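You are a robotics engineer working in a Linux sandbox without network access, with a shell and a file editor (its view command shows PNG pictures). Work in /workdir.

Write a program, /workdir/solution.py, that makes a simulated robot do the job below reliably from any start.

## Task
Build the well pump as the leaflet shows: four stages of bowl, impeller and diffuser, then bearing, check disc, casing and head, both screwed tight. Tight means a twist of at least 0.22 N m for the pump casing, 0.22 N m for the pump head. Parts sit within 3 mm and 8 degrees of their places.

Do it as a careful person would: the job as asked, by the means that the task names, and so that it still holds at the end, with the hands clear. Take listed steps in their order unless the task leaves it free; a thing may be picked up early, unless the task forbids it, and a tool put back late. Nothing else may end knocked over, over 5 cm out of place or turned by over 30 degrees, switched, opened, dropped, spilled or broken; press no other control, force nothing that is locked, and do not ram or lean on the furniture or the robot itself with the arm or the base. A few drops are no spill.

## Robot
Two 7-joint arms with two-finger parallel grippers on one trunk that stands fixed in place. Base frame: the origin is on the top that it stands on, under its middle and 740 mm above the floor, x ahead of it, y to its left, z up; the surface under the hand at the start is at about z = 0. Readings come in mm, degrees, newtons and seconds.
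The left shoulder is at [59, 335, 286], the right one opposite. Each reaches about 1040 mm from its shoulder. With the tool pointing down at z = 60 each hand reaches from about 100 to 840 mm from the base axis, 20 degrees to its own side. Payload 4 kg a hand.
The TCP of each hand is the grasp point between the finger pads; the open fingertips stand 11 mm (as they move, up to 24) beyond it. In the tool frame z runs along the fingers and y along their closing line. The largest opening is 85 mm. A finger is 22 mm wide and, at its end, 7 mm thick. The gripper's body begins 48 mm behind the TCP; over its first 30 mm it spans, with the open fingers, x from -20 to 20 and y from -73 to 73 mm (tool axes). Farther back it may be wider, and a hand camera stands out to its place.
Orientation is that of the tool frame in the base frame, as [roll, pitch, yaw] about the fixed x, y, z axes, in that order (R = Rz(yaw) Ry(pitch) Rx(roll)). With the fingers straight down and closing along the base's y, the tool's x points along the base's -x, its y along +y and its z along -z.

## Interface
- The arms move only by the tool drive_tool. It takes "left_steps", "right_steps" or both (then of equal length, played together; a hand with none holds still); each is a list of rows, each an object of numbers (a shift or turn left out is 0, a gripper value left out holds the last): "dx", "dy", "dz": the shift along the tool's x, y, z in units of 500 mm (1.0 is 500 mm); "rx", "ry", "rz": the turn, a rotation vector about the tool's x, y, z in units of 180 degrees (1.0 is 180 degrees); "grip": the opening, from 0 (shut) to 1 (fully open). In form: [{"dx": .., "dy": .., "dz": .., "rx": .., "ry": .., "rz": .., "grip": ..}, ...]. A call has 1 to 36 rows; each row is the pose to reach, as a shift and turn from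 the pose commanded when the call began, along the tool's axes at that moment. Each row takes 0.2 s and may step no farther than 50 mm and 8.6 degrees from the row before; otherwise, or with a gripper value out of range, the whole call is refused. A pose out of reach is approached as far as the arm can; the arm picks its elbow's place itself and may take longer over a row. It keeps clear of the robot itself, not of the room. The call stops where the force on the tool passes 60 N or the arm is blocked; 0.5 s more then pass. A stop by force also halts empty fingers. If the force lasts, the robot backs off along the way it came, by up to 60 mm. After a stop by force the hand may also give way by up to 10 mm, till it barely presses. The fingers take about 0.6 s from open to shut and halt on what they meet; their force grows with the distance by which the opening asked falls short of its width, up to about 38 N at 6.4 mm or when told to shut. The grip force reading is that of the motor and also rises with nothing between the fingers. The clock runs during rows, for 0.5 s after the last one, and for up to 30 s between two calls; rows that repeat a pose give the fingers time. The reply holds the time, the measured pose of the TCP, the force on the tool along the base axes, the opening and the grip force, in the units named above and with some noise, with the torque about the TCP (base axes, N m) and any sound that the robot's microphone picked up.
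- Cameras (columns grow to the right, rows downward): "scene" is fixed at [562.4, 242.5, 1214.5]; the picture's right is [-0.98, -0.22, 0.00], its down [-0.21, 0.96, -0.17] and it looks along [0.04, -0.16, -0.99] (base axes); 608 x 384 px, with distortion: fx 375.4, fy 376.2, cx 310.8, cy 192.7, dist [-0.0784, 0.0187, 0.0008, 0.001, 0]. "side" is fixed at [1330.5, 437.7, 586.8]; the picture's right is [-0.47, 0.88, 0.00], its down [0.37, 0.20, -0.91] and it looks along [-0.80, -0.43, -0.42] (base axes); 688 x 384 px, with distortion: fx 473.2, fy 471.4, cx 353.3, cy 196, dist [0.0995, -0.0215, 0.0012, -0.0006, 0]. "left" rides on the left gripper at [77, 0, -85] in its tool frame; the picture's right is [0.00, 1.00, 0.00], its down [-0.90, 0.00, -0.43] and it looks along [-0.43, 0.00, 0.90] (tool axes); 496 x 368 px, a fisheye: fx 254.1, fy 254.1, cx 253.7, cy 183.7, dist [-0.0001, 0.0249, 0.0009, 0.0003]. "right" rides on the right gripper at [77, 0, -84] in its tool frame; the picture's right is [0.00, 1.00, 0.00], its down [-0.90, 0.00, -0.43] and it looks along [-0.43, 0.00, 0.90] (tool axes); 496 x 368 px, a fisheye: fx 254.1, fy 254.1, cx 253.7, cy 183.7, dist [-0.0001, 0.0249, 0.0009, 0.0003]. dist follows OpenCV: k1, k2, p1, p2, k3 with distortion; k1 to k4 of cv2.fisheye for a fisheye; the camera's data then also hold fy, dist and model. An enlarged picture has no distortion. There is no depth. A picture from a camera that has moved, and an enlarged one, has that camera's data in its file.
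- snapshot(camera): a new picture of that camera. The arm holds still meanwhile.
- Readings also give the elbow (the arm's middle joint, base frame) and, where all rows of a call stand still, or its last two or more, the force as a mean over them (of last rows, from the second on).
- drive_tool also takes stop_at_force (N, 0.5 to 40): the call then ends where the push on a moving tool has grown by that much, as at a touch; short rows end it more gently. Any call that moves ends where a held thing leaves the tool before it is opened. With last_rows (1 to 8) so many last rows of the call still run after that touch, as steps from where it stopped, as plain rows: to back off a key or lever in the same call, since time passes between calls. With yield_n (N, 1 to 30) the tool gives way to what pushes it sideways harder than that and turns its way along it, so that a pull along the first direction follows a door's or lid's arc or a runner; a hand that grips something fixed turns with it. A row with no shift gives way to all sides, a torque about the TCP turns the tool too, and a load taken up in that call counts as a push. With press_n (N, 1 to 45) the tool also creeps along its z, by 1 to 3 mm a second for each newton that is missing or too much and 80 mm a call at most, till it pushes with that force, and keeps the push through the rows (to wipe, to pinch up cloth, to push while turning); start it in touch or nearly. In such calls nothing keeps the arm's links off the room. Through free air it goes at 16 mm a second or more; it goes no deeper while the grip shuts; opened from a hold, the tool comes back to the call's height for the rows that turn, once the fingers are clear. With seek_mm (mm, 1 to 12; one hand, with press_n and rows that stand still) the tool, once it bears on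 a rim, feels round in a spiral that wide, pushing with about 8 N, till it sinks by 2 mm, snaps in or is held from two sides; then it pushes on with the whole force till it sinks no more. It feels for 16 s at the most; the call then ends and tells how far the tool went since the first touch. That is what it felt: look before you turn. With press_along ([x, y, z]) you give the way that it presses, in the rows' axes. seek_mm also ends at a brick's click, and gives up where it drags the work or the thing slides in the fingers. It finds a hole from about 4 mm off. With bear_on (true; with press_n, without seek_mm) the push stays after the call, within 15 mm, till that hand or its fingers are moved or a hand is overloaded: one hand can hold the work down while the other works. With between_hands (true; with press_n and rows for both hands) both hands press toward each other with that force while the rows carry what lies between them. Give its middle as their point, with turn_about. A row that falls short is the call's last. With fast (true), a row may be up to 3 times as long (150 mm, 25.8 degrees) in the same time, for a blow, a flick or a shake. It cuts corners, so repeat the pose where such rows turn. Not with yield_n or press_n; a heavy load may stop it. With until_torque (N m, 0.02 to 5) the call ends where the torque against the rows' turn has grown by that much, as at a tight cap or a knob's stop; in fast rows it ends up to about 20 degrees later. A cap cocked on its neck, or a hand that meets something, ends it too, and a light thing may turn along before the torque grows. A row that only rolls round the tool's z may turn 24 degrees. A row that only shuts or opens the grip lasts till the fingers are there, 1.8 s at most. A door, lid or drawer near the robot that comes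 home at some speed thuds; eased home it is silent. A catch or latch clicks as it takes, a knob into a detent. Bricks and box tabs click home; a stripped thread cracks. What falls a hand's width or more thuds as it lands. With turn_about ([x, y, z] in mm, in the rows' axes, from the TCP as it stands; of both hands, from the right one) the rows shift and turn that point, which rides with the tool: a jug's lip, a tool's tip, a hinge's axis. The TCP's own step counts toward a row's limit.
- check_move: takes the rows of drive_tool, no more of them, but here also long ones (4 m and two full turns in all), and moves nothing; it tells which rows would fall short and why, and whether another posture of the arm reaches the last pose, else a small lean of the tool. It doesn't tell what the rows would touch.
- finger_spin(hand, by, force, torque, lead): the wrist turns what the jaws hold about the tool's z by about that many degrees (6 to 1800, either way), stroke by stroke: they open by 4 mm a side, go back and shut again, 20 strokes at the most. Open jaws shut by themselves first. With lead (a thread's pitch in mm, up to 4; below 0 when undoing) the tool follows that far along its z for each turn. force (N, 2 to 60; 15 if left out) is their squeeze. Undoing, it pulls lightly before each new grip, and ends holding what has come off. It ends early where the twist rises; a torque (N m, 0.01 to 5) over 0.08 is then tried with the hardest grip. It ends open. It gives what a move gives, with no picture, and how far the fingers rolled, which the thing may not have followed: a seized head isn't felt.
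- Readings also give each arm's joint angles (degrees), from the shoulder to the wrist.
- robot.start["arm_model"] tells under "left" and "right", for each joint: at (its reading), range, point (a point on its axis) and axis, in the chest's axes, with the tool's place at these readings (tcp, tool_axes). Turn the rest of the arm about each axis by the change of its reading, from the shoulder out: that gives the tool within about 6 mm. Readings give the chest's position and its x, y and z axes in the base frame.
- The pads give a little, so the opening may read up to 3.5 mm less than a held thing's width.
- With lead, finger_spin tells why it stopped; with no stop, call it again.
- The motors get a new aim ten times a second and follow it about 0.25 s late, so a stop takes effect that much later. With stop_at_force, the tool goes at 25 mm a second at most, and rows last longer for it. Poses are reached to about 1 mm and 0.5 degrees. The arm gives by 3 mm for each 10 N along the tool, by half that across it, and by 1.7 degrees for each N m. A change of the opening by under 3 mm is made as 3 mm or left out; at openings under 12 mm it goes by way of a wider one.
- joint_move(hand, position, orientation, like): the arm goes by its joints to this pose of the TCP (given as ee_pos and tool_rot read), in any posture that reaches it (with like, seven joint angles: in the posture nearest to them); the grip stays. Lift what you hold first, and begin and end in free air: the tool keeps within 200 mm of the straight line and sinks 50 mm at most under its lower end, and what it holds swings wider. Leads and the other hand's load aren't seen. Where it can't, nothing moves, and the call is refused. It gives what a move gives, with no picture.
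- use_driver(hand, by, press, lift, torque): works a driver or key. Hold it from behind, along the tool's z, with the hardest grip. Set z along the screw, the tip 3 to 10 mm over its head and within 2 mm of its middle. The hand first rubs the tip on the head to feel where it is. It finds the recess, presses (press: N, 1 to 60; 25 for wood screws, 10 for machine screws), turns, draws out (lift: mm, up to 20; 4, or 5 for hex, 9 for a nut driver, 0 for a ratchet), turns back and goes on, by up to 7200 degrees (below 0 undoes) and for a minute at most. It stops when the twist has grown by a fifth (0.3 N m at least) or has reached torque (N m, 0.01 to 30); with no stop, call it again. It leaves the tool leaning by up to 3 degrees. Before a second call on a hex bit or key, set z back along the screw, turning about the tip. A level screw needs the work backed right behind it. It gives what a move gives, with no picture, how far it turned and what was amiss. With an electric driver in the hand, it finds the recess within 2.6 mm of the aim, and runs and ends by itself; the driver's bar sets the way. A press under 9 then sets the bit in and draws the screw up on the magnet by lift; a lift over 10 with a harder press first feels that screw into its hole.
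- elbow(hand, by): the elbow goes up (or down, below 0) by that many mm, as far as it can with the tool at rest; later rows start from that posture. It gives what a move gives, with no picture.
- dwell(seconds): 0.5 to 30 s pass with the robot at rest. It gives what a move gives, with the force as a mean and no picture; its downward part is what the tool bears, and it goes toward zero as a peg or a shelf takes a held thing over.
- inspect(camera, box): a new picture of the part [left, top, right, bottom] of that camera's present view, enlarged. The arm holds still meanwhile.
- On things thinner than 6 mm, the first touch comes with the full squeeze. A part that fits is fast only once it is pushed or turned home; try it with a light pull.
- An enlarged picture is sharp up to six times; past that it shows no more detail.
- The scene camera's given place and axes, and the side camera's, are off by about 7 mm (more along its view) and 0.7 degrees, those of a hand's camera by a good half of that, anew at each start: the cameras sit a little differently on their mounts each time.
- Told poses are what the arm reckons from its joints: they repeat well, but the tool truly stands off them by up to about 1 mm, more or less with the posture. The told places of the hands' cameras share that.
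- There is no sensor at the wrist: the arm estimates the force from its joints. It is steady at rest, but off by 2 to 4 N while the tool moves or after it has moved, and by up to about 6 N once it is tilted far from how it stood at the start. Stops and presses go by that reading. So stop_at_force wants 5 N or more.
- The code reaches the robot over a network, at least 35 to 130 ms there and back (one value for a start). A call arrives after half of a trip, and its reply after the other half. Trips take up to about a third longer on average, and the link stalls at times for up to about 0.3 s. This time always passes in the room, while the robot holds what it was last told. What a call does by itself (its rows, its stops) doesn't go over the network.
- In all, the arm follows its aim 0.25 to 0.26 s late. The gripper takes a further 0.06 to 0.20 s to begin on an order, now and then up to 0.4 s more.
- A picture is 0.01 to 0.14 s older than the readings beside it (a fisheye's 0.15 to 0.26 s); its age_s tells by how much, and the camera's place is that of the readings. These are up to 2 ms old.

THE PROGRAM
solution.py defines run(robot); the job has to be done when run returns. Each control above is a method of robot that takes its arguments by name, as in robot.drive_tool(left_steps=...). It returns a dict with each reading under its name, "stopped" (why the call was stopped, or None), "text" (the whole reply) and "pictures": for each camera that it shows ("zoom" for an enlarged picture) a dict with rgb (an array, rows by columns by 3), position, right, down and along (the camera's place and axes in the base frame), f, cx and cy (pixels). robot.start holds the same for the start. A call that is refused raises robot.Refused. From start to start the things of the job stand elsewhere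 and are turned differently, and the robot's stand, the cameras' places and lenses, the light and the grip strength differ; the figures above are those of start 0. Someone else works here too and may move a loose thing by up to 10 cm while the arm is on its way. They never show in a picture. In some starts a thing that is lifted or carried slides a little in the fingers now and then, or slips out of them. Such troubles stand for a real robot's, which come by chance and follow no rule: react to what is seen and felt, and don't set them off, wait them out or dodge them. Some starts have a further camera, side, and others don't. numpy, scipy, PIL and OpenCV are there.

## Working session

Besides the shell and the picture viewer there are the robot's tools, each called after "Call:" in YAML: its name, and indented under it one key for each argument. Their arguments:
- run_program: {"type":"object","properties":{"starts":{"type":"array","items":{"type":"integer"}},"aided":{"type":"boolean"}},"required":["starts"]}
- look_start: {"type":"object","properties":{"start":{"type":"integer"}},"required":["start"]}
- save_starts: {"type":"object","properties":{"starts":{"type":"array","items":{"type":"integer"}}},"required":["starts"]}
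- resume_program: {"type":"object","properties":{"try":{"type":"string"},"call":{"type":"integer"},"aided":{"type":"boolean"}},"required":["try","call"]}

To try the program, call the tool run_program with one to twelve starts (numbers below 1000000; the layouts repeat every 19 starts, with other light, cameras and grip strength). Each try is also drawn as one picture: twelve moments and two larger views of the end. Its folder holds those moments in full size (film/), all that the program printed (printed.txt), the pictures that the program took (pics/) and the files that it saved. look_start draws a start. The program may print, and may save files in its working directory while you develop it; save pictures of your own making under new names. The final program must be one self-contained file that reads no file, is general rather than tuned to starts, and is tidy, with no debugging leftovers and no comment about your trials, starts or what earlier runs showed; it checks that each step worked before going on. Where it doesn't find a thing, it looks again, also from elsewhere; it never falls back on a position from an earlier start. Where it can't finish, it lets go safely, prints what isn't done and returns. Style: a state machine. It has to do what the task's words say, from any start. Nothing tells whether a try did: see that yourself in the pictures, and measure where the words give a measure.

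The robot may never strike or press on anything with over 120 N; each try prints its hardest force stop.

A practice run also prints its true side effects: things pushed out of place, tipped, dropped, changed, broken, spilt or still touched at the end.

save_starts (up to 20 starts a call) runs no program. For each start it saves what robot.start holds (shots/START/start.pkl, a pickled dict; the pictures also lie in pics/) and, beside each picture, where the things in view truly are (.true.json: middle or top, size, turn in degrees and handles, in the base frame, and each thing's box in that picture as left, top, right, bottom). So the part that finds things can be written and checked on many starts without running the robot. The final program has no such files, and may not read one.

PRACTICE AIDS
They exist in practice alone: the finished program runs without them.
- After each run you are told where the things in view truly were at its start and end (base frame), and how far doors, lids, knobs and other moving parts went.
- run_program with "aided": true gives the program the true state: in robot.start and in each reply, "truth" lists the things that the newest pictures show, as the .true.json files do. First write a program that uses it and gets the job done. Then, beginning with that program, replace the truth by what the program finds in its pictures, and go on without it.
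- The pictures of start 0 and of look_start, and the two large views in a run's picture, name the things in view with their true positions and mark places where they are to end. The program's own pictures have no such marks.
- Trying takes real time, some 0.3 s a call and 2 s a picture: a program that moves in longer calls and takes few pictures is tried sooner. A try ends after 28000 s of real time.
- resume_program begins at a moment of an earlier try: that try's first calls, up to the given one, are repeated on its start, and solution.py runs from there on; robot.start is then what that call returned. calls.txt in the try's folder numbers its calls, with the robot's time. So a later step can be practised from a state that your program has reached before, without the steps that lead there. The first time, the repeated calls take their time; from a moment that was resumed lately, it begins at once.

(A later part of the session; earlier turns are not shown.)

Call:
run_program:
  starts: [121,122,123,124,125,126,127,128,129,130,131,132]

```text
start 121: the program ran to its end; ended at 983 s after 537 calls; force stops 0; side effects: none; picture: runs/038_start121/film.png
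truly, at the start (base frame, mm): pump bowl middle [449.0, -79.0, 7.0], turned -78.0 degrees; pump impeller middle [225.0, -121.0, 12.0], turned 109.0 degrees; pump diffuser middle [474.0, 170.0, 7.0], turned 123.0 degrees; pump bowl middle [452.0, -2.0, 7.0], turned 75.0 degrees; pump impeller middle [193.0, -32.0, 12.0], turned -173.0 degrees; pump diffuser middle [354.0, 339.0, 7.0], turned 22.0 degrees; pump bowl middle [490.0, 272.0, 7.0], turned -18.0 degrees; pump impeller middle [560.0, -307.0, 12.0], turned 72.0 degrees; pump diffuser middle [201.0, 347.0, 7.0], turned 147.0 degrees; pump bowl middle [250.0, 188.0, 7.0], turned 39.0 degrees; pump impeller middle [214.0, -442.0, 12.0], turned 43.0 degrees; pump diffuser middle [92.0, 123.0, 7.0], turned -1.0 degrees; top bearing middle [315.0, -178.0, 9.0], turned -99.0 degrees; check disc middle [370.0, -113.0, 13.0], turned 10.0 degrees; pump casing middle [472.0, -165.0, 28.0], turned 10.0 degrees; pump head middle [455.0, -272.0, 20.0], turned -135.0 degrees
truly, at the end (base frame, mm): pump bowl middle [295.0, -14.0, 144.0], turned -57.0 degrees; pump impeller middle [295.0, -15.0, 78.0], turned 90.0 degrees; pump diffuser middle [295.0, -15.0, 81.0], turned 143.0 degrees; pump bowl middle [295.0, -15.0, 70.0], turned 98.0 degrees; pump impeller middle [295.0, -15.0, 128.0], turned -152.0 degrees; pump diffuser middle [295.0, -15.0, 131.0], turned 30.0 degrees; pump bowl middle [295.0, -15.0, 95.0], turned 0.0 degrees; pump impeller middle [295.0, -15.0, 103.0], turned -150.0 degrees; pump diffuser middle [295.0, -14.0, 156.0], turned 180.0 degrees; pump bowl middle [295.0, -14.0, 120.0], turned 63.0 degrees; pump impeller middle [295.0, -15.0, 153.0], turned -91.0 degrees; pump diffuser middle [295.0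, -15.0, 106.0], turned -36.0 degrees; top bearing middle [295.0, -15.0, 171.0], turned -90.0 degrees; check disc middle [294.0, -15.0, 187.0], turned 52.0 degrees; pump casing middle [295.0, -15.0, 123.0], turned -46.0 degrees; pump head middle [295.0, -15.0, 203.0], turned -61.0 degrees
The pump is built and screwed tight.

start 122: the program ran to its end; ended at 923 s after 533 calls; force stops 0; side effects: none; picture: runs/038_start122/film.png
truly, at the start (base frame, mm): pump bowl middle [223.0, 185.0, 7.0], turned 47.0 degrees; pump impeller middle [334.0, 139.0, 12.0], turned -147.0 degrees; pump diffuser middle [538.0, 206.0, 7.0], turned 24.0 degrees; pump bowl middle [186.0, 271.0, 7.0], turned -149.0 degrees; pump impeller middle [530.0, -241.0, 12.0], turned 160.0 degrees; pump diffuser middle [349.0, 216.0, 7.0], turned -109.0 degrees; pump bowl middle [400.0, 308.0, 7.0], turned 122.0 degrees; pump impeller middle [242.0, 89.0, 12.0], turned -49.0 degrees; pump diffuser middle [306.0, 436.0, 7.0], turned -10.0 degrees; pump bowl middle [430.0, 429.0, 7.0], turned 140.0 degrees; pump impeller middle [452.0, 89.0, 12.0], turned 27.0 degrees; pump diffuser middle [531.0, -17.0, 7.0], turned 91.0 degrees; top bearing middle [128.0, -203.0, 9.0], turned 118.0 degrees; check disc middle [464.0, -231.0, 13.0], turned 75.0 degrees; pump casing middle [642.0, -138.0, 28.0], turned -64.0 degrees; pump head middle [369.0, -127.0, 20.0], turned 67.0 degrees
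truly, at the end (base frame, mm): pump bowl middle [345.0, 35.0, 95.0], turned 25.0 degrees; pump impeller middle [345.0, 35.0, 153.0], turned 90.0 degrees; pump diffuser middle [345.0, 35.0, 81.0], turned 3.0 degrees; pump bowl middle [345.0, 35.0, 144.0], turned -150.0 degrees; pump impeller middle [345.0, 35.0, 103.0], turned 151.0 degrees; pump diffuser middle [345.0, 35.0, 131.0], turned -119.0 degrees; pump bowl middle [345.0, 35.0, 120.0], turned 118.0 degrees; pump impeller middle [345.0, 35.0, 128.0], turned -30.0 degrees; pump diffuser middle [346.0, 35.0, 156.0], turned 31.0 degrees; pump bowl middle [345.0, 35.0, 70.0], turned 73.0 degrees; pump impeller middle [345.0, 35.0, 78.0], turned -90.0 degrees; pump diffuser middle [345.0, 35.0, 106.0], turned 89.0 degrees; top bearing middle [345.0, 35.0, 171.0], turned 169.0 degrees; check disc middle [345.0, 35.0, 187.0], turned 84.0 degrees; pump casing middle [345.0, 35.0, 123.0], turned 172.0 degrees; pump head middle [345.0, 35.0, 203.0], turned 149.0 degrees
The pump is built and screwed tight.

start 123: the program ran to its end; ended at 1121 s after 624 calls; force stops 0; side effects: none; picture: runs/038_start123/film.png
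truly, at the start (base frame, mm): pump bowl middle [193.0, 320.0, 7.0], turned 72.0 degrees; pump impeller middle [240.0, -61.0, 12.0], turned -99.0 degrees; pump diffuser middle [247.0, 108.0, 7.0], turned -148.0 degrees; pump bowl middle [151.0, 111.0, 7.0], turned -3.0 degrees; pump impeller middle [231.0, 25.0, 12.0], turned 1.0 degrees; pump diffuser middle [368.0, 280.0, 7.0], turned -21.0 degrees; pump bowl middle [414.0, 174.0, 7.0], turned 20.0 degrees; pump impeller middle [561.0, -12.0, 12.0], turned 19.0 degrees; pump diffuser middle [435.0, -29.0, 7.0], turned 164.0 degrees; pump bowl middle [480.0, 78.0, 7.0], turned 33.0 degrees; pump impeller middle [306.0, -101.0, 12.0], turned 166.0 degrees; pump diffuser middle [459.0, 277.0, 7.0], turned 169.0 degrees; top bearing middle [512.0, -387.0, 9.0], turned 43.0 degrees; check disc middle [209.0, -344.0, 13.0], turned -89.0 degrees; pump casing middle [643.0, -165.0, 28.0], turned 44.0 degrees; pump head middle [431.0, -123.0, 20.0], turned -158.0 degrees
truly, at the end (base frame, mm): pump bowl middle [345.0, 36.0, 144.0], turned 122.0 degrees; pump impeller middle [345.0, 35.0, 128.0], turned -91.0 degrees; pump diffuser middle [345.0, 35.0, 106.0], turned -162.0 degrees; pump bowl middle [345.0, 35.0, 95.0], turned -49.0 degrees; pump impeller middle [345.0, 35.0, 153.0], turned -30.0 degrees; pump diffuser middle [345.0, 36.0, 156.0], turned -64.0 degrees; pump bowl middle [345.0, 36.0, 120.0], turned 3.0 degrees; pump impeller middle [345.0, 35.0, 103.0], turned 30.0 degrees; pump diffuser middle [345.0, 35.0, 131.0], turned -113.0 degrees; pump bowl middle [345.0, 35.0, 70.0], turned 58.0 degrees; pump impeller middle [345.0, 35.0, 78.0], turned -91.0 degrees; pump diffuser middle [345.0, 35.0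, 81.0], turned 125.0 degrees; top bearing middle [345.0, 36.0, 171.0], turned 106.0 degrees; check disc middle [345.0, 36.0, 187.0], turned 117.0 degrees; pump casing middle [345.0, 35.0, 123.0], turned -76.0 degrees; pump head middle [345.0, 35.0, 203.0], turned -104.0 degrees
Setback in the step to put on the bearing (grasp): the fingers shut to 0 mm
Setback in the step to put on the casing (carry): stopped in row 12 (right hand): the held thing left the tool; the commanded pose is now the measured one
The pump is built and screwed tight.

start 124: the program ran to its end; ended at 1002 s after 546 calls; force stops 0; side effects: none; picture: runs/038_start124/film.png
truly, at the start (base frame, mm): pump bowl middle [406.0, 292.0, 7.0], turned 124.0 degrees; pump impeller middle [292.0, 151.0, 12.0], turned -126.0 degrees; pump diffuser middle [183.0, 132.0, 7.0], turned 162.0 degrees; pump bowl middle [494.0, 175.0, 7.0], turned -99.0 degrees; pump impeller middle [196.0, -365.0, 12.0], turned 131.0 degrees; pump diffuser middle [231.0, -86.0, 7.0], turned 78.0 degrees; pump bowl middle [475.0, -8.0, 7.0], turned 93.0 degrees; pump impeller middle [338.0, -122.0, 12.0], turned -100.0 degrees; pump diffuser middle [183.0, 264.0, 7.0], turned -111.0 degrees; pump bowl middle [316.0, 267.0, 7.0], turned -90.0 degrees; pump impeller middle [496.0, -177.0, 12.0], turned -154.0 degrees; pump diffuser middle [447.0, 98.0, 7.0], turned -69.0 degrees; top bearing middle [590.0, -185.0, 9.0], turned -142.0 degrees; check disc middle [308.0, -313.0, 13.0], turned 19.0 degrees; pump casing middle [412.0, -334.0, 28.0], turned -50.0 degrees; pump head middle [373.0, -462.0, 20.0], turned 33.0 degrees
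truly, at the end (base frame, mm): pump bowl middle [345.0, -15.0, 120.0], turned 6.0 degrees; pump impeller middle [345.0, -15.0, 128.0], turned -91.0 degrees; pump diffuser middle [345.0, -15.0, 131.0], turned 141.0 degrees; pump bowl middle [345.0, -15.0, 70.0], turned -130.0 degrees; pump impeller middle [345.0, -15.0, 153.0], turned 89.0 degrees; pump diffuser middle [345.0, -15.0, 81.0], turned 111.0 degrees; pump bowl middle [345.0, -15.0, 95.0], turned 81.0 degrees; pump diffuser middle [345.0, -15.0, 156.0], turned -116.0 degrees; pump bowl middle [345.0, -15.0, 144.0], turned -38.0 degrees; pump impeller middle [345.0, -15.0, 103.0], turned 150.0 degrees; pump diffuser middle [345.0, -15.0, 106.0], turned -53.0 degrees; top bearing middle [346.0, -15.0, 171.0], turned -109.0 degrees; check disc middle [345.0, -16.0, 187.0], turned 37.0 degrees; pump casing middle [345.0, -15.0, 123.0], turned 149.0 degrees; pump head middle [345.0, -15.0, 203.0], turned -179.0 degrees
Setback in the step to put on the check disc (check): it does not rest on its seat
The pump is built and screwed tight.

start 125: the program ran to its end; ended at 936 s after 529 calls; force stops 0; side effects: none; picture: runs/038_start125/film.png
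truly, at the start (base frame, mm): pump bowl middle [185.0, -97.0, 7.0], turned 10.0 degrees; pump impeller middle [361.0, -123.0, 12.0], turned -172.0 degrees; pump diffuser middle [75.0, 199.0, 7.0], turned 13.0 degrees; pump bowl middle [170.0, 73.0, 7.0], turned -24.0 degrees; pump impeller middle [395.0, -428.0, 12.0], turned 22.0 degrees; pump diffuser middle [293.0, 251.0, 7.0], turned 169.0 degrees; pump bowl middle [375.0, 30.0, 7.0], turned 110.0 degrees; pump impeller middle [278.0, -161.0, 12.0], turned -159.0 degrees; pump diffuser middle [415.0, 188.0, 7.0], turned 11.0 degrees; pump bowl middle [336.0, 153.0, 7.0], turned -160.0 degrees; pump impeller middle [110.0, -100.0, 12.0], turned -108.0 degrees; pump diffuser middle [467.0, 295.0, 7.0], turned -6.0 degrees; top bearing middle [220.0, -396.0, 9.0], turned -30.0 degrees; check disc middle [387.0, -55.0, 13.0], turned -53.0 degrees; pump casing middle [505.0, -321.0, 28.0], turned 30.0 degrees; pump head middle [451.0, -186.0, 20.0], turned 115.0 degrees
truly, at the end (base frame, mm): pump bowl middle [295.0, -15.0, 70.0], turned 3.0 degrees; pump impeller middle [295.0, -15.0, 103.0], turned -152.0 degrees; pump diffuser middle [295.0, -14.0, 131.0], turned -12.0 degrees; pump bowl middle [295.0, -14.0, 120.0], turned -35.0 degrees; pump impeller middle [295.0, -15.0, 128.0], turned -151.0 degrees; pump diffuser middle [295.0, -15.0, 156.0], turned -2.0 degrees; pump bowl middle [295.0, -14.0, 144.0], turned 15.0 degrees; pump impeller middle [295.0, -15.0, 78.0], turned 151.0 degrees; pump diffuser middle [295.0, -15.0, 106.0], turned 48.0 degrees; pump bowl middle [295.0, -14.0, 95.0], turned -126.0 degrees; pump impeller middle [295.0, -15.0, 153.0], turned -91.0 degrees; pump diffuser middle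 [295.0, -15.0, 81.0], turned -62.0 degrees; top bearing middle [295.0, -14.0, 171.0], turned -176.0 degrees; check disc middle [294.0, -15.0, 187.0], turned -65.0 degrees; pump casing middle [295.0, -15.0, 123.0], turned -46.0 degrees; pump head middle [295.0, -15.0, 203.0], turned -164.0 degrees
The pump is built and screwed tight.

start 126: the program ran to its end; ended at 950 s after 533 calls; force stops 0; side effects: none; picture: runs/038_start126/film.png
truly, at the start (base frame, mm): pump bowl middle [265.0, 385.0, 7.0], turned 154.0 degrees; pump impeller middle [293.0, -142.0, 12.0], turned 177.0 degrees; pump diffuser middle [512.0, 274.0, 7.0], turned 30.0 degrees; pump bowl middle [462.0, 382.0, 7.0], turned 157.0 degrees; pump impeller middle [284.0, -52.0, 12.0], turned -28.0 degrees; pump diffuser middle [226.0, 241.0, 7.0], turned -19.0 degrees; pump bowl middle [469.0, 162.0, 7.0], turned -152.0 degrees; pump impeller middle [333.0, -314.0, 12.0], turned 141.0 degrees; pump diffuser middle [540.0, 18.0, 7.0], turned 49.0 degrees; pump bowl middle [318.0, 200.0, 7.0], turned 33.0 degrees; pump impeller middle [236.0, 58.0, 12.0], turned -116.0 degrees; pump diffuser middle [416.0, 279.0, 7.0], turned -113.0 degrees; top bearing middle [155.0, -275.0, 9.0], turned -158.0 degrees; check disc middle [507.0, -72.0, 13.0], turned 89.0 degrees; pump casing middle [452.0, 37.0, 28.0], turned 77.0 degrees; pump head middle [434.0, -166.0, 20.0], turned 56.0 degrees
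truly, at the end (base frame, mm): pump bowl middle [345.0, 35.0, 144.0], turned 8.0 degrees; pump impeller middle [345.0, 35.0, 78.0], turned 150.0 degrees; pump diffuser middle [345.0, 35.0, 81.0], turned 32.0 degrees; pump bowl middle [345.0, 35.0, 95.0], turned -171.0 degrees; pump impeller middle [345.0, 35.0, 128.0], turned -90.0 degrees; pump diffuser middle [345.0, 35.0, 156.0], turned 42.0 degrees; pump bowl middle [345.0, 35.0, 70.0], turned -171.0 degrees; pump impeller middle [345.0, 35.0, 153.0], turned -91.0 degrees; pump diffuser middle [345.0, 35.0, 131.0], turned 83.0 degrees; pump bowl middle [345.0, 35.0, 120.0], turned 43.0 degrees; pump impeller middle [345.0, 35.0, 103.0], turned -149.0 degrees; pump diffuser middle [345.0, 35.0, 106.0], turned -118.0 degrees; top bearing middle [345.0, 35.0, 171.0], turned 109.0 degrees; check disc middle [344.0, 34.0, 187.0], turned 79.0 degrees; pump casing middle [345.0, 35.0, 123.0], turned -48.0 degrees; pump head middle [345.0, 35.0, 203.0], turned 129.0 degrees
The pump is built and screwed tight.

start 127: the program ran to its end; ended at 1256 s after 698 calls; force stops 0; side effects: none; picture: runs/038_start127/film.png
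truly, at the start (base frame, mm): pump bowl middle [244.0, 355.0, 7.0], turned 73.0 degrees; pump impeller middle [224.0, 51.0, 12.0], turned 4.0 degrees; pump diffuser middle [299.0, 91.0, 7.0], turned 81.0 degrees; pump bowl middle [390.0, 99.0, 7.0], turned -137.0 degrees; pump impeller middle [218.0, -113.0, 12.0], turned -28.0 degrees; pump diffuser middle [509.0, 39.0, 7.0], turned -15.0 degrees; pump bowl middle [265.0, 208.0, 7.0], turned -118.0 degrees; pump impeller middle [376.0, -403.0, 12.0], turned -134.0 degrees; pump diffuser middle [369.0, 251.0, 7.0], turned -46.0 degrees; pump bowl middle [491.0, -41.0, 7.0], turned -79.0 degrees; pump impeller middle [236.0, -336.0, 12.0], turned 102.0 degrees; pump diffuser middle [481.0, 155.0, 7.0], turned -13.0 degrees; top bearing middle [459.0, -435.0, 9.0], turned 22.0 degrees; check disc middle [291.0, -148.0, 13.0], turned -39.0 degrees; pump casing middle [599.0, -231.0, 28.0], turned -112.0 degrees; pump head middle [434.0, -155.0, 20.0], turned -120.0 degrees
truly, at the end (base frame, mm): pump bowl middle [345.0, -64.0, 144.0], turned -92.0 degrees; pump impeller middle [345.0, -65.0, 103.0], turned -32.0 degrees; pump diffuser middle [345.0, -65.0, 106.0], turned 58.0 degrees; pump bowl middle [345.0, -65.0, 95.0], turned -110.0 degrees; pump impeller middle [345.0, -65.0, 78.0], turned -30.0 degrees; pump diffuser middle [345.0, -65.0, 81.0], turned -50.0 degrees; pump bowl middle [345.0, -65.0, 120.0], turned -85.0 degrees; pump impeller middle [345.0, -65.0, 128.0], turned -30.0 degrees; pump diffuser middle [345.0, -65.0, 156.0], turned 138.0 degrees; pump bowl middle [345.0, -65.0, 70.0], turned -88.0 degrees; pump impeller middle [345.0, -65.0, 153.0], turned 90.0 degrees; pump diffuser middle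 [345.0, -65.0, 131.0], turned 5.0 degrees; top bearing middle [345.0, -65.0, 171.0], turned 103.0 degrees; check disc middle [345.0, -64.0, 187.0], turned -73.0 degrees; pump casing middle [345.0, -65.0, 123.0], turned -47.0 degrees; pump head middle [345.0, -65.0, 203.0], turned -126.0 degrees
Setback in the step to put on the impeller (grasp): the fingers shut to 0 mm
Setback in the step to put on the diffuser (carry): stopped in row 5 (left hand): the held thing left the tool; the commanded pose is now the measured one
The pump is built and screwed tight.

start 128: the program ran to its end; ended at 1367 s after 790 calls; force stops 0; side effects: none; picture: runs/038_start128/film.png
truly, at the start (base frame, mm): pump bowl middle [458.0, -75.0, 7.0], turned -30.0 degrees; pump impeller middle [272.0, -149.0, 12.0], turned -95.0 degrees; pump diffuser middle [174.0, 180.0, 7.0], turned 150.0 degrees; pump bowl middle [471.0, 212.0, 7.0], turned 65.0 degrees; pump impeller middle [183.0, -110.0, 12.0], turned -55.0 degrees; pump diffuser middle [495.0, 323.0, 7.0], turned -18.0 degrees; pump bowl middle [644.0, -82.0, 7.0], turned 65.0 degrees; pump impeller middle [346.0, -210.0, 12.0], turned -131.0 degrees; pump diffuser middle [494.0, 32.0, 7.0], turned 155.0 degrees; pump bowl middle [336.0, 292.0, 7.0], turned 180.0 degrees; pump impeller middle [522.0, -197.0, 12.0], turned 158.0 degrees; pump diffuser middle [385.0, 95.0, 7.0], turned 67.0 degrees; top bearing middle [371.0, -309.0, 9.0], turned -145.0 degrees; check disc middle [232.0, 39.0, 13.0], turned 101.0 degrees; pump casing middle [581.0, -306.0, 28.0], turned -31.0 degrees; pump head middle [194.0, -383.0, 20.0], turned 26.0 degrees
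truly, at the end (base frame, mm): pump bowl middle [345.0, -65.0, 144.0], turned -93.0 degrees; pump impeller middle [345.0, -65.0, 128.0], turned -90.0 degrees; pump diffuser middle [345.0, -65.0, 156.0], turned 158.0 degrees; pump bowl middle [345.0, -65.0, 70.0], turned 57.0 degrees; pump impeller middle [345.0, -65.0, 78.0], turned -31.0 degrees; pump diffuser middle [345.0, -65.0, 106.0], turned -102.0 degrees; pump bowl middle [345.0, -65.0, 120.0], turned -117.0 degrees; pump impeller middle [345.0, -65.0, 103.0], turned -90.0 degrees; pump diffuser middle [345.0, -64.0, 81.0], turned 132.0 degrees; pump bowl middle [345.0, -64.0, 95.0], turned -137.0 degrees; pump impeller middle [345.0, -65.0, 153.0], turned -90.0 degrees; pump diffuser middle [345.0, -65.0, 131.0], turned 4.0 degrees; top bearing middle [345.0, -65.0, 171.0], turned -32.0 degrees; check disc middle [344.0, -65.0, 187.0], turned 102.0 degrees; pump casing middle [345.0, -65.0, 123.0], turned -163.0 degrees; pump head middle [345.0, -65.0, 203.0], turned -50.0 degrees
Setback in the step to put on the bowl (carry): stopped in row 4 (left hand): the held thing left the tool; the commanded pose is now the measured one
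Setback in the step to put on the diffuser (grasp): the fingers shut to 0 mm
Setback in the step to put on the impeller (grasp): stopped in row 4 (left hand): the held thing left the tool; the commanded pose is now the measured one
Setback in the step to put on the bowl (check): it does not rest on its seat
Setback in the step to put on the bowl (choose): there is no room to take it
Setback in the step to put on the bowl (choose): there is no room to take it
Setback in the step to put on the casing (check): it does not rest on its seat
Setback in the step to put on the head (carry): stopped in row 4 (right hand): the held thing left the tool; the commanded pose is now the measured one
The pump is built and screwed tight.

start 129: the program ran to its end; ended at 1046 s after 582 calls; force stops 0; side effects: none; picture: runs/038_start129/film.png
truly, at the start (base frame, mm): pump bowl middle [333.0, 286.0, 7.0], turned -30.0 degrees; pump impeller middle [373.0, -117.0, 12.0], turned 0.0 degrees; pump diffuser middle [327.0, 431.0, 7.0], turned 74.0 degrees; pump bowl middle [224.0, 223.0, 7.0], turned -154.0 degrees; pump impeller middle [164.0, 136.0, 12.0], turned -102.0 degrees; pump diffuser middle [353.0, 549.0, 7.0], turned 103.0 degrees; pump bowl middle [475.0, 85.0, 7.0], turned -173.0 degrees; pump impeller middle [454.0, -34.0, 12.0], turned 70.0 degrees; pump diffuser middle [150.0, 437.0, 7.0], turned 44.0 degrees; pump bowl middle [431.0, 210.0, 7.0], turned -102.0 degrees; pump impeller middle [630.0, 81.0, 12.0], turned 104.0 degrees; pump diffuser middle [472.0, 398.0, 7.0], turned -114.0 degrees; top bearing middle [175.0, -137.0, 9.0], turned 151.0 degrees; check disc middle [210.0, 16.0, 13.0], turned 156.0 degrees; pump casing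 middle [317.0, -11.0, 28.0], turned 140.0 degrees; pump head middle [449.0, -126.0, 20.0], turned 28.0 degrees
truly, at the end (base frame, mm): pump bowl middle [345.0, 135.0, 144.0], turned -26.0 degrees; pump diffuser middle [345.0, 135.0, 131.0], turned 50.0 degrees; pump bowl middle [345.0, 135.0, 120.0], turned -134.0 degrees; pump impeller middle [345.0, 135.0, 103.0], turned -150.0 degrees; pump diffuser middle [345.0, 135.0, 106.0], turned 32.0 degrees; pump bowl middle [345.0, 135.0, 70.0], turned 138.0 degrees; pump impeller middle [345.0, 135.0, 78.0], turned -151.0 degrees; pump diffuser middle [346.0, 135.0, 156.0], turned 34.0 degrees; pump bowl middle [345.0, 135.0, 95.0], turned -87.0 degrees; pump impeller middle [345.0, 135.0, 128.0], turned 150.0 degrees; pump diffuser middle [345.0, 135.0, 81.0], turned -173.0 degrees; top bearing middle [346.0, 135.0, 171.0], turned 169.0 degrees; check disc middle [345.0, 135.0, 187.0], turned -156.0 degrees; pump casing middle [345.0, 135.0, 123.0], turned 17.0 degrees; pump head middle [345.0, 135.0, 203.0], turned 89.0 degrees
The pump is built and screwed tight.

start 130: the program ran to its end; ended at 959 s after 554 calls; force stops 0; side effects: none; picture: runs/038_start130/film.png
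truly, at the start (base frame, mm): pump bowl middle [460.0, 141.0, 7.0], turned 165.0 degrees; pump impeller middle [470.0, -189.0, 12.0], turned 34.0 degrees; pump diffuser middle [716.0, 39.0, 7.0], turned 155.0 degrees; pump bowl middle [945.0, -33.0, 7.0], turned 103.0 degrees; pump impeller middle [259.0, 140.0, 12.0], turned 118.0 degrees; pump diffuser middle [811.0, 159.0, 7.0], turned 90.0 degrees; pump bowl middle [860.0, -160.0, 7.0], turned 30.0 degrees; pump impeller middle [595.0, 48.0, 12.0], turned 141.0 degrees; pump diffuser middle [720.0, -141.0, 7.0], turned 144.0 degrees; pump bowl middle [615.0, -51.0, 7.0], turned -61.0 degrees; pump impeller middle [510.0, -107.0, 12.0], turned 166.0 degrees; pump diffuser middle [611.0, 179.0, 7.0], turned -131.0 degrees; top bearing middle [360.0, 236.0, 9.0], turned 83.0 degrees; check disc middle [405.0, -296.0, 13.0], turned 99.0 degrees; pump casing middle [281.0, -96.0, 28.0], turned 7.0 degrees; pump head middle [84.0, 192.0, 20.0], turned 13.0 degrees
truly, at the end (base frame, mm): pump bowl middle [485.0, 5.0, 70.0], turned 123.0 degrees; pump impeller middle [485.0, 5.0, 128.0], turned 60.0 degrees; pump diffuser middle [485.0, 5.0, 106.0], turned 142.0 degrees; pump bowl middle [486.0, 5.0, 144.0], turned 123.0 degrees; pump impeller middle [485.0, 5.0, 153.0], turned -180.0 degrees; pump diffuser middle [485.0, 5.0, 131.0], turned 64.0 degrees; pump bowl middle [486.0, 5.0, 120.0], turned 55.0 degrees; pump impeller middle [485.0, 5.0, 103.0], turned 119.0 degrees; pump diffuser middle [486.0, 5.0, 156.0], turned -153.0 degrees; pump bowl middle [485.0, 5.0, 95.0], turned -48.0 degrees; pump impeller middle [485.0, 5.0, 78.0], turned 120.0 degrees; pump diffuser middle [485.0, 5.0, 81.0], turned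 -153.0 degrees; top bearing middle [486.0, 5.0, 171.0], turned 138.0 degrees; check disc middle [485.0, 5.0, 187.0], turned 120.0 degrees; pump casing middle [485.0, 5.0, 123.0], turned -156.0 degrees; pump head middle [485.0, 5.0, 203.0], turned -160.0 degrees
Setback in the step to put on the diffuser (carry): stopped in row 6 (left hand): the held thing left the tool; the commanded pose is now the measured one
The pump is built and screwed tight.

start 131: the program ran to its end; ended at 924 s after 543 calls; force stops 0; side effects: none; picture: runs/038_start131/film.png
truly, at the start (base frame, mm): pump bowl middle [602.0, 66.0, 7.0], turned -23.0 degrees; pump impeller middle [131.0, -68.0, 12.0], turned 30.0 degrees; pump diffuser middle [657.0, -9.0, 7.0], turned -91.0 degrees; pump bowl middle [415.0, -130.0, 7.0], turned -162.0 degrees; pump impeller middle [56.0, 87.0, 12.0], turned -179.0 degrees; pump diffuser middle [796.0, 13.0, 7.0], turned 52.0 degrees; pump bowl middle [684.0, 204.0, 7.0], turned 52.0 degrees; pump impeller middle [289.0, -79.0, 12.0], turned 178.0 degrees; pump diffuser middle [637.0, -113.0, 7.0], turned -1.0 degrees; pump bowl middle [890.0, -107.0, 7.0], turned -49.0 degrees; pump impeller middle [329.0, -250.0, 12.0], turned 60.0 degrees; pump diffuser middle [790.0, -187.0, 7.0], turned 168.0 degrees; top bearing middle [458.0, 121.0, 9.0], turned 168.0 degrees; check disc middle [381.0, 136.0, 13.0], turned -154.0 degrees; pump casing middle [182.0, -191.0, 28.0], turned 85.0 degrees; pump head middle [192.0, 145.0, 20.0], turned -117.0 degrees
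truly, at the end (base frame, mm): pump bowl middle [485.0, 5.0, 95.0], turned -35.0 degrees; pump impeller middle [485.0, 5.0, 103.0], turned 120.0 degrees; pump diffuser middle [485.0, 5.0, 106.0], turned -98.0 degrees; pump bowl middle [485.0, 6.0, 70.0], turned -147.0 degrees; pump impeller middle [485.0, 5.0, 153.0], turned 0.0 degrees; pump diffuser middle [485.0, 5.0, 131.0], turned 39.0 degrees; pump bowl middle [485.0, 5.0, 120.0], turned 26.0 degrees; pump impeller middle [485.0, 5.0, 78.0], turned -180.0 degrees; pump diffuser middle [485.0, 5.0, 81.0], turned -2.0 degrees; pump bowl middle [485.0, 5.0, 144.0], turned -26.0 degrees; pump impeller middle [485.0, 5.0, 128.0], turned 62.0 degrees; pump diffuser middle [486.0, 5.0, 156.0], turned 166.0 degrees; top bearing middle [486.0, 5.0, 171.0], turned 141.0 degrees; check disc middle [485.0, 5.0, 187.0], turned 137.0 degrees; pump casing middle [485.0, 5.0, 123.0], turned -176.0 degrees; pump head middle [485.0, 5.0, 203.0], turned 8.0 degrees
The pump is built and screwed tight.

start 132: the program ran to its end; ended at 998 s after 562 calls; force stops 0; side effects: none; picture: runs/038_start132/film.png
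truly, at the start (base frame, mm): pump bowl middle [146.0, 71.0, 7.0], turned 78.0 degrees; pump impeller middle [461.0, -189.0, 12.0], turned -71.0 degrees; pump diffuser middle [211.0, -42.0, 7.0], turned 136.0 degrees; pump bowl middle [532.0, 90.0, 7.0], turned 66.0 degrees; pump impeller middle [196.0, -476.0, 12.0], turned 62.0 degrees; pump diffuser middle [424.0, 119.0, 7.0], turned -163.0 degrees; pump bowl middle [126.0, 215.0, 7.0], turned 117.0 degrees; pump impeller middle [326.0, -235.0, 12.0], turned 7.0 degrees; pump diffuser middle [506.0, -2.0, 7.0], turned 7.0 degrees; pump bowl middle [375.0, 391.0, 7.0], turned 152.0 degrees; pump impeller middle [167.0, -154.0, 12.0], turned -9.0 degrees; pump diffuser middle [501.0, 243.0, 7.0], turned -108.0 degrees; top bearing middle [467.0, -324.0, 9.0], turned -82.0 degrees; check disc middle [518.0, -256.0, 13.0], turned -170.0 degrees; pump casing middle [223.0, -349.0, 28.0], turned 120.0 degrees; pump head middle [442.0, -460.0, 20.0], turned -72.0 degrees
truly, at the end (base frame, mm): pump bowl middle [345.0, -64.0, 144.0], turned 41.0 degrees; pump impeller middle [345.0, -65.0, 103.0], turned -89.0 degrees; pump diffuser middle [345.0, -64.0, 156.0], turned 70.0 degrees; pump bowl middle [345.0, -64.0, 70.0], turned 38.0 degrees; pump impeller middle [345.0, -65.0, 153.0], turned 89.0 degrees; pump diffuser middle [345.0, -64.0, 131.0], turned -131.0 degrees; pump bowl middle [345.0, -64.0, 120.0], turned 104.0 degrees; pump impeller middle [345.0, -65.0, 128.0], turned -32.0 degrees; pump diffuser middle [345.0, -64.0, 81.0], turned -11.0 degrees; pump bowl middle [345.0, -64.0, 95.0], turned 160.0 degrees; pump diffuser middle [345.0, -65.0, 106.0], turned -135.0 degrees; top bearing middle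 [345.0, -64.0, 171.0], turned -69.0 degrees; check disc middle [344.0, -64.0, 187.0], turned -176.0 degrees; pump casing middle [345.0, -65.0, 123.0], turned 135.0 degrees; pump head middle [345.0, -65.0, 203.0], turned 35.0 degrees
The pump is built and screwed tight.
```

```bash
cd /workdir && ./lg 038_start128 190 | grep -n '!!' ; ./lg 038_start124 190 | grep -n '!!'
```

```text
15:[46 76s] !! Trouble('stopped in row 4 (left hand): the held thing left the tool; the commanded pose is now the measured one') [341.9 -59.6 253.2] 21.6 [ 32.7 10.9 -24.6 114.7 12.2 25.9 -10.7
53:[161 215s] !! Trouble('the fingers shut to 0 mm') [488.8 34.8 27.6] 0.0 [ 39.5 42.1 7.3 122.8 17.3 -15.8 -18.6]
87:[233 309s] !! Trouble('stopped in row 4 (left hand): the held thing left the tool; the commanded pose is now the measured one') [ 341.8 -203.5 159.3] 0.0 [ 55.1 32.3 -10.1 101.8 18.9 16.9 -1
131:[349 468s] !! Trouble('it does not rest on its seat') [353.9 -55.5 140.1] 49.6 [ 14. 39.8 -46.3 97.8 28.1 66.3 -26.9]
184:[463 623s] !! Trouble('there is no room to take it') [728.3 -84.9 138.5] 85.1 [ 30.8 60.7 -22.5 48.8 46.9 55.1 -58.8]
192:[482 656s] !! Trouble('there is no room to take it') [735.9 -91.3 143.6] 84.8 [16.6 45.4 -4.9 77.5 6.7 27.5 -4.8]
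295:[683 987s] !! Trouble('it does not rest on its seat') [349.7 -60.2 129.1] 54.7 [ 8.1 67.6 -18.3 86.1 -51.6 81.2 147.8]
329:[738 1196s] !! Trouble('stopped in row 4 (right hand): the held thing left the tool; the commanded pose is now the measured one') [ 220.4 -374.1 262.2] 17.9 [-105. -36.7 -77. 118.9 -7.5 81.1
187:[450 660s] !! Trouble('it does not rest on its seat') [355.6 -3.6 213.1] 11.5 [ 33. 32.2 -24. 84.5 11.8 76. -10.9]
```

```bash
cd /workdir && ./lg 038_start124 190 | awk '/choose 13/{f=1} f' | head -60
```

```text
[428 616s] choose 13 check disc r [342.3 -18. 278.5] az 48 lean 30 gap 61.9
[428 616s] pick right [ 320.2 -304.5 0. ] check disc az 126 lean 30 up 30 cpu 3.1
[428 616s] approach 13 check disc r [342.3 -18. 278.5] az 48 lean 30 gap 61.9
[433 626s] posture check disc [ 308.2 -312.3 0. ] -> [ 308.9 -312.9 0. ] yaw -6 tilt 0 score 0.95 []
[433 626s] choose 13 check disc r [ 323.8 -309.3 120.3] az 126 lean 30 gap 85.3
[433 626s] pick right [ 308.9 -312.9 0. ] check disc az 34 lean -10 up -10 cpu 4.9
[433 626s] approach 13 check disc r [ 323.8 -309.3 120.3] az 126 lean 30 gap 85.3
[434 638s] grasp 13 check disc r [ 318.9 -305.7 120.4] az 34 lean -10 gap 85.3
[439 646s] carry 13 check disc r [ 318.8 -306. 262. ] az 34 lean -10 gap 12.0
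[441 650s] fit gauge check disc [344.4 -17.2 226.8] d [-2.8 -0.8 -0.7] t [ 0. 0. -0.] share 0.55 []
[441 650s] insert 13 check disc r [353.7 -5.6 261.8] az 48 lean -10 gap 12.0
[446 654s] feel -5.1 12 False F [-0.2 0.3 2.3] part [ 0.5 0.2 181. ]
[447 657s] feel -16.0 10 True F [ 0. -0.2 2.7] part [ 0.2 -0.1 178.1]
[447 657s] check 13 check disc r [355.6 -3.6 213.1] az 48 lean -10 gap 11.5
[449 658s] fit measure check disc [348.4 -12.6 179. ] d [ 3.4 -0.1 0.9] t [0. 0. 0.] share 0.48 []
[450 660s] !! Trouble('it does not rest on its seat') [355.6 -3.6 213.1] 11.5 [ 33. 32.2 -24. 84.5 11.8 76. -10.9]
[450 660s] recover 13 check disc r [355.6 -3.6 213.1] az 48 lean -10 gap 11.5
[452 664s] feel 16.9 40 False F [0.9 0.8 1.2] part [ 1. 0.4 195.4]
[453 665s] put_down 13 check disc r [356.2 -2.8 263.3] az 48 lean -10 gap 11.5
[455 671s] feel -50.0 10 False F [-0.3 -0.2 2.5] part [ 160.4 -190.5 10.5]
[456 674s] feel -18.0 7 True F [-1.5 -0.3 2.1] part [ 161.9 -191. 1.9]
[458 678s] review 13 check disc r [ 520.3 -200.2 264. ] az 16 lean -10 gap 23.5
[458 678s] choose 13 check disc r [ 520.3 -200.2 264. ] az 16 lean -10 gap 23.5
[458 678s] pick right [ 505.9 -205.4 0. ] check disc az 16 lean 30 up 30 cpu 0.0
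[458 678s] approach 13 check disc r [ 520.3 -200.2 264. ] az 16 lean -10 gap 23.5
[464 683s] posture check disc [ 508.3 -203.2 0. ] -> [ 506.8 -205.2 0. ] yaw -2 tilt 0 score 0.98 []
[464 683s] grasp 13 check disc r [ 500.2 -206.9 120.1] az 16 lean 30 gap 85.3
[469 694s] carry 13 check disc r [ 499.6 -206.2 263.3] az 16 lean 30 gap 11.5
[471 696s] fit gauge check disc [346.3 -15.6 228.4] d [ 0.3 -0.8 0.5] t [ 0. 0. -0.] share 0.70 []
[471 696s] insert 13 check disc r [341.6 -19.5 262.8] az 48 lean 30 gap 11.5
[476 701s] feel -5.4 12 False F [0.7 0.2 1.7] part [ -0.4 0.7 180.8]
[477 704s] feel -15.8 10 True F [ 1.1 -0.8 2.5] part [ 0.1 0.5 174.5]
[477 704s] check 13 check disc r [341.3 -18.7 208.9] az 48 lean 30 gap 11.5
[479 706s] fit measure check disc [345.6 -14.8 174.3] d [-0.1 0.5 -0.1] t [ 0. 0. -0.] share 0.57 []
[480 707s] choose 14 casing r [341.2 -18.8 287.5] az 48 lean 30 gap 23.5
[480 707s] pick right [ 422.8 -265.6 0. ] casing az -48 lean -30 up 60 cpu 0.2
[480 707s] approach 14 casing r [341.2 -18.8 287.5] az 48 lean 30 gap 23.5
[485 714s] posture casing [ 416.2 -335. 0. ] -> [ 413. -333. 0.] yaw 129 tilt 90 score 0.76 []
[485 714s] choose 14 casing r [ 393.7 -234.7 213.7] az -48 lean 20 gap 85.3
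[485 714s] pick right [ 413. -333. 0.] casing az -51 lean -30 up 60 cpu 0.1
[485 714s] approach 14 casing r [ 393.7 -234.7 213.7] az -48 lean 20 gap 85.3
[486 720s] grasp 14 casing r [ 414.3 -334.5 119.8] az -51 lean -30 gap 85.3
[491 729s] carry 14 casing r [ 414.6 -334.7 349.4] az -51 lean -30 gap 55.6
[493 733s] fit gauge casing [347.4 -14.1 277.7] d [ 0.8 0.3 -0.5] t [-0. -0. -0.] share 0.78 []
[493 733s] insert 14 casing r [343. -11.7 348.7] az -32 lean 60 gap 55.6
[498 743s] feel -139.5 12 False F [-0.5 2.9 1. ] part [ 0.6 -0.8 66.9]
[499 746s] feel -15.9 10 True F [-0.3 2.5 0.7] part [ 0. -0.3 61.1]
[499 746s] check 14 casing r [341.5 -12.9 132.1] az -32 lean 60 gap 55.6
[501 747s] fit measure casing [345.6 -15. 61.4] d [-0.4 -0.2 0.4] t [ 0. -0. 0.] share 0.68 []
[502 750s] tighten 15 casing r [341.2 -13.5 374.1] az -32 lean 60 gap 68.5
[506 828s] text finger_spin ['fingers rolled: 940.0', 'strokes: 6']
[507 854s] text finger_spin ['fingers rolled: 119.0', 'strokes: 3', 'stopped: the twist at the wrist rose to the torque asked for']
[509 855s] fit measure casing [346. -15.9 55.2] d [ 0.8 -0.3 -1.3] t [ 0. 0. -0.] share 0.78 []
[510 857s] choose 16 head r [345.7 -14.4 290.2] az -70 lean -0 gap 85.3
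[510 857s] pick right [ 375.5 -461.7 0. ] head az -98 lean 30 up 30 cpu 0.5
[510 857s] approach 16 head r [345.7 -14.4 290.2] az -70 lean -0 gap 85.3
[516 865s] posture head [ 373.3 -463. 0. ] -> [ 374.2 -461.9 0. ] yaw 0 tilt 0 score 0.92 []
[516 865s] grasp 16 head r [ 376. -458.4 120.4] az -98 lean 30 gap 85.3
[523 876s] carry 16 head r [ 374.8 -459.1 262.3] az -98 lean 30 gap 56.1
[525 881s] fit gauge head [347.6 -15. 230.1] d [ 1.3 -0.6 0.9] t [ 0. 0. -0.] share 0.75 []
```

```bash
cd /workdir && ./lg 038_start128 200 | sed -n '115,215p'
```

```text
[323 412s] feel -76.0 12 False F [ 1.4 -0.2 0. ] part [ 0.3 -0. 105. ]
[324 415s] feel -16.0 10 True F [ 1.2 -0.8 0.4] part [ 0.2 -0.6 98.9]
[324 415s] check 5 diffuser l [342.1 -60.9 126.4] az -54 lean 30 gap 49.9
[326 416s] fit measure diffuser [343.9 -64.8 98.9] d [ 0.8 -0.1 0.1] t [ 0. 0. -0.] share 0.79 []
[327 418s] choose 6 bowl l [342.4 -60.5 280.6] az -54 lean 30 gap 61.6
[327 418s] pick right [649.8 -74.2 0. ] bowl az -97 lean -10 up -10 cpu 13.1
[327 418s] approach 6 bowl l [342.4 -60.5 280.6] az -54 lean 30 gap 61.6
[335 441s] posture bowl [644.5 -70.2 0. ] -> [645.4 -72.6 0. ] yaw 1 tilt 0 score 0.99 []
[335 441s] grasp 6 bowl r [648.2 -85.4 119. ] az -97 lean -10 gap 85.1
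[341 452s] carry 6 bowl r [644.1 -82.5 253. ] az -97 lean -10 gap 49.6
[343 457s] fit gauge bowl [343.6 -63.4 226.5] d [-0.6 0.6 -1.5] t [ 0. 0. -0.] share 0.50 []
[343 457s] insert 6 bowl r [352.9 -55.4 252.3] az 43 lean -10 gap 49.6
[345 461s] feel -62.2 12 False F [-0.8 -0.9 2.1] part [ 0.3 0. 119.1]
[346 464s] feel -16.1 10 True F [0.3 1.2 1.9] part [ 0.2 0.4 114. ]
[346 464s] check 6 bowl r [353.9 -55.4 139.8] az 43 lean -10 gap 49.6
[348 465s] fit measure bowl [342.3 -66.5 112. ] d [-3.4 -0.4 -2. ] t [ 0. -0. -0.] share 0.49 []
[349 468s] !! Trouble('it does not rest on its seat') [353.9 -55.5 140.1] 49.6 [ 14. 39.8 -46.3 97.8 28.1 66.3 -26.9]
[349 468s] recover 6 bowl r [353.9 -55.5 140.1] az 43 lean -10 gap 49.6
[351 474s] feel 80.7 40 False F [ 1. -0.3 0.7] part [ -0. 0.1 194.6]
[352 475s] put_down 6 bowl r [353.6 -55.1 254.3] az 43 lean -10 gap 49.6
[354 481s] feel -50.0 10 False F [-0.9 1.7 2.7] part [148.9 -0.3 9.8]
[355 484s] feel -18.0 7 True F [0.1 1.6 3.1] part [149.1 -0.2 1.1]
[357 487s] review 6 bowl r [504.4 -57. 254.7] az 32 lean -10 gap 62.1
[357 487s] choose 6 bowl r [504.4 -57. 254.7] az 32 lean -10 gap 62.1
[357 487s] pick right [493.4 -64.1 0. ] bowl az 47 lean 30 up 30 cpu 0.4
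[357 487s] approach 6 bowl r [504.4 -57. 254.7] az 32 lean -10 gap 62.1
[363 493s] posture bowl [492. -64.1 0. ] -> [493.1 -64.2 0. ] yaw 0 tilt 0 score 0.99 []
[363 493s] grasp 6 bowl r [490.6 -66.6 120.6] az 47 lean 30 gap 85.1
[367 502s] carry 6 bowl r [490.3 -66.7 254.1] az 47 lean 30 gap 49.9
[369 504s] fit gauge bowl [343.9 -63. 228.4] d [ 0.6 0.9 -0. ] t [-0. 0. -0.] share 0.80 []
[369 504s] insert 6 bowl r [344.1 -67.7 253.8] az 83 lean 30 gap 49.9
[374 511s] feel -62.2 12 False F [ 0.6 -1.4 2. ] part [ -0.1 -0.1 118.9]
[375 513s] feel -15.9 10 True F [ 0.2 -1.3 1.5] part [ 0.1 -0. 113.3]
[375 513s] check 6 bowl r [344.9 -68.9 138.7] az 83 lean 30 gap 49.9
[377 514s] fit measure bowl [344.6 -64.2 112.6] d [-0.3 -0.2 -0.7] t [-0. 0. -0.] share 0.86 []
[378 516s] choose 7 impeller r [344.5 -69.5 278.8] az 83 lean 30 gap 62.1
[378 516s] pick right [ 513.3 -199.1 0. ] impeller az 31 lean 30 up 30 cpu 0.2
[378 516s] approach 7 impeller r [344.5 -69.5 278.8] az 83 lean 30 gap 62.1
[384 522s] posture impeller [ 521.4 -196. 0. ] -> [ 521.6 -195.9 0. ] yaw 0 tilt 0 score 0.97 []
[384 522s] choose 7 impeller r [ 508.2 -202.2 119.7] az 31 lean 30 gap 84.8
[384 522s] pick left [ 274.8 -150.2 0. ] impeller az -36 lean 30 up 30 cpu 1.2
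[384 522s] approach 7 impeller r [ 508.2 -202.2 119.7] az 31 lean 30 gap 84.8
[392 537s] posture impeller [ 271.1 -149. 0. ] -> [ 270. -147.7 0. ] yaw 0 tilt 0 score 0.96 []
[392 537s] grasp 7 impeller l [ 269.5 -147.2 120.4] az -36 lean 30 gap 85.1
[399 547s] carry 7 impeller l [ 265.4 -144.6 264.6] az -36 lean 30 gap 16.0
[401 549s] fit gauge impeller [343.1 -65.1 227.4] d [ 0.1 -0.6 -0.3] t [0. 0. 0.] share 0.85 []
[403 550s] fit gauge impeller [343.5 -64.1 227.5] d [-0.5 -0.2 0.1] t [0. 0. 0.] share 0.87 []
[403 550s] insert 7 impeller l [339.4 -60.7 263.6] az -30 lean 30 gap 16.0
[406 554s] feel -9.9 12 False F [ 0.3 -0.2 0. ] part [ 0.1 -0.1 171.5]
[406 554s] push_home 7 impeller l [339.2 -60.6 207.6] az -31 lean 30 gap 16.0
[431 578s] push 171/4/1 171/8/3 168/7/0 167/9/1 165/12/1 164/14/0 162/14/0 159/14/1 157/14/0 155/14/0 152/14/0 150/14/0 143/14/2 137/14/0 131/14/0 125/14/1 123/14/1 121/13/1 118/14/0 116/14/1 115/18/2
[431 578s] check 7 impeller l [338.9 -60.2 148.2] az -31 lean 30 gap 16.0
[433 579s] fit measure impeller [343.5 -63.9 115.3] d [-0. 0.2 1.1] t [-0. 0. 0.] share 0.69 []
[434 581s] choose 8 diffuser l [337.8 -60.1 289.6] az -31 lean 30 gap 28.0
[434 581s] pick left [383.2 97.1 0. ] diffuser az 9 lean 30 up 30 cpu 0.5
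[434 581s] approach 8 diffuser l [337.8 -60.1 289.6] az -31 lean 30 gap 28.0
[439 586s] posture diffuser [381.3 93. 0. ] -> [382.9 95.5 0. ] yaw 0 tilt 0 score 0.87 []
[439 586s] grasp 8 diffuser l [379.2 96.5 119.8] az 9 lean 30 gap 85.1
[446 596s] carry 8 diffuser l [378.1 95. 255.4] az 9 lean 30 gap 49.3
[448 599s] fit gauge diffuser [341.2 -63.6 225.5] d [-0.2 -0.9 -3.3] t [ 0. -0. 0.] share 0.83 []
[448 599s] insert 8 diffuser l [339.6 -59.8 256.2] az -54 lean 30 gap 49.3
[453 605s] feel -51.0 12 False F [ 1.3 0.4 -0.1] part [ 0.1 -0.5 130.3]
[454 608s] feel -16.3 10 True F [0.5 0.2 0.2] part [ 0. -0.6 121.8]
[454 608s] check 8 diffuser l [341.9 -60.8 152.5] az -54 lean 30 gap 49.3
[456 610s] fit measure diffuser [343. -64. 123.6] d [-0.3 -0.3 1.9] t [ 0. 0. -0.] share 0.84 []
[457 611s] choose 9 bowl l [341.5 -61. 283.7] az -54 lean 30 gap 62.1
[457 611s] look_closer 9 bowl l [341.5 -61. 283.7] az -54 lean 30 gap 62.1
[463 623s] posture bowl [755.5 -88.3 0. ] -> [756.1 -88.9 0. ] yaw 0 tilt 0 score 0.94 []
[463 623s] choose 9 bowl l [728.3 -84.9 138.5] az -1 lean 30 gap 85.1
[463 623s] !! Trouble('there is no room to take it') [728.3 -84.9 138.5] 85.1 [ 30.8 60.7 -22.5 48.8 46.9 55.1 -58.8]
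[463 623s] recover 9 bowl l [728.3 -84.9 138.5] az -1 lean 30 gap 85.1
[465 636s] survey 9 bowl l [728.2 -85. 138.3] az -1 lean 30 gap 85.1
[476 643s] parts [('casi', 654, -31), ('impe', 521, -195), ('bowl', 754, -83), ('bear', 371, -307), ('head', 193, -381), ('casi', 569, -329), ('chec', 232, 47), ('diff', 174, 183)]
[476 643s] choose 9 bowl l [294.2 328.4 358.8] az -0 lean 25 gap 85.1
[476 643s] look_closer 9 bowl l [294.2 328.4 358.8] az -0 lean 25 gap 85.1
[482 656s] posture bowl [754.1 -83.7 0. ] -> [756.9 -88.6 0. ] yaw 0 tilt 0 score 0.93 []
[482 656s] choose 9 bowl r [735.9 -91.3 143.6] az 20 lean 30 gap 84.8
[482 656s] !! Trouble('there is no room to take it') [735.9 -91.3 143.6] 84.8 [16.6 45.4 -4.9 77.5 6.7 27.5 -4.8]
[482 656s] recover 9 bowl r [735.9 -91.3 143.6] az 20 lean 30 gap 84.8
[484 668s] survey 9 bowl r [735.9 -91.2 143.6] az 20 lean 30 gap 84.8
[495 674s] parts [('casi', 654, -31), ('impe', 521, -195), ('diff', 67, -11), ('bowl', 754, -83), ('diff', 174, 183), ('chec', 234, 31), ('bear', 371, -307), ('head', 193, -382), ('casi', 569, -329)]
[495 674s] choose 9 bowl r [ 294.6 -328.9 358.4] az 0 lean 25 gap 84.8
[495 674s] look_closer 9 bowl r [ 294.6 -328.9 358.4] az 0 lean 25 gap 84.8
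[501 687s] posture bowl [754.1 -83.7 0. ] -> [757.1 -88.6 0. ] yaw 0 tilt 0 score 0.92 []
[501 687s] choose 9 bowl r [735.3 -91.2 143.3] az 20 lean 30 gap 84.8
[501 687s] pick right [757.1 -88.6 0. ] bowl az 184 lean -10 up -10 cpu 4.8
[501 687s] approach 9 bowl r [735.3 -91.2 143.3] az 20 lean 30 gap 84.8
[504 705s] grasp 9 bowl r [747. -91.8 118.4] az 184 lean -10 gap 84.8
[511 714s] carry 9 bowl r [745.6 -89.1 253.1] az 184 lean -10 gap 49.9
[513 719s] fit gauge bowl [342.8 -64.6 227.8] d [-1.8 0.8 -1.3] t [-0. -0. 0.] share 0.47 []
[513 719s] insert 9 bowl r [353.1 -56. 253.4] az 43 lean -10 gap 49.9
[518 725s] feel -37.4 12 False F [-1.1 0.4 2.2] part [ 0.5 0.1 143. ]
[519 728s] feel -15.0 10 True F [-1. 0.8 2.9] part [ 0.1 -0.6 137.7]
[519 728s] check 9 bowl r [354.8 -56. 163.3] az 43 lean -10 gap 49.9
[521 729s] fit measure bowl [343.2 -65.5 137. ] d [-2. -0.3 -0.7] t [-0. 0. -0.] share 0.51 []
[522 731s] choose 10 impeller r [354.5 -56.4 278.9] az 43 lean -10 gap 62.1
[522 731s] pick right [ 521.6 -195.9 0. ] impeller az 1 lean 30 up 30 cpu 0.1
[522 731s] approach 10 impeller r [354.5 -56.4 278.9] az 43 lean -10 gap 62.1
[523 735s] grasp 10 impeller r [ 516.2 -196.5 120.3] az 1 lean 30 gap 84.8
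[530 744s] carry 10 impeller r [ 515. -196.3 265.1] az 1 lean 30 gap 16.0
[532 747s] fit gauge impeller [343.3 -63.4 227.4] d [ 0.8 0.8 -0.1] t [-0. 0. -0.] share 0.84 []
```

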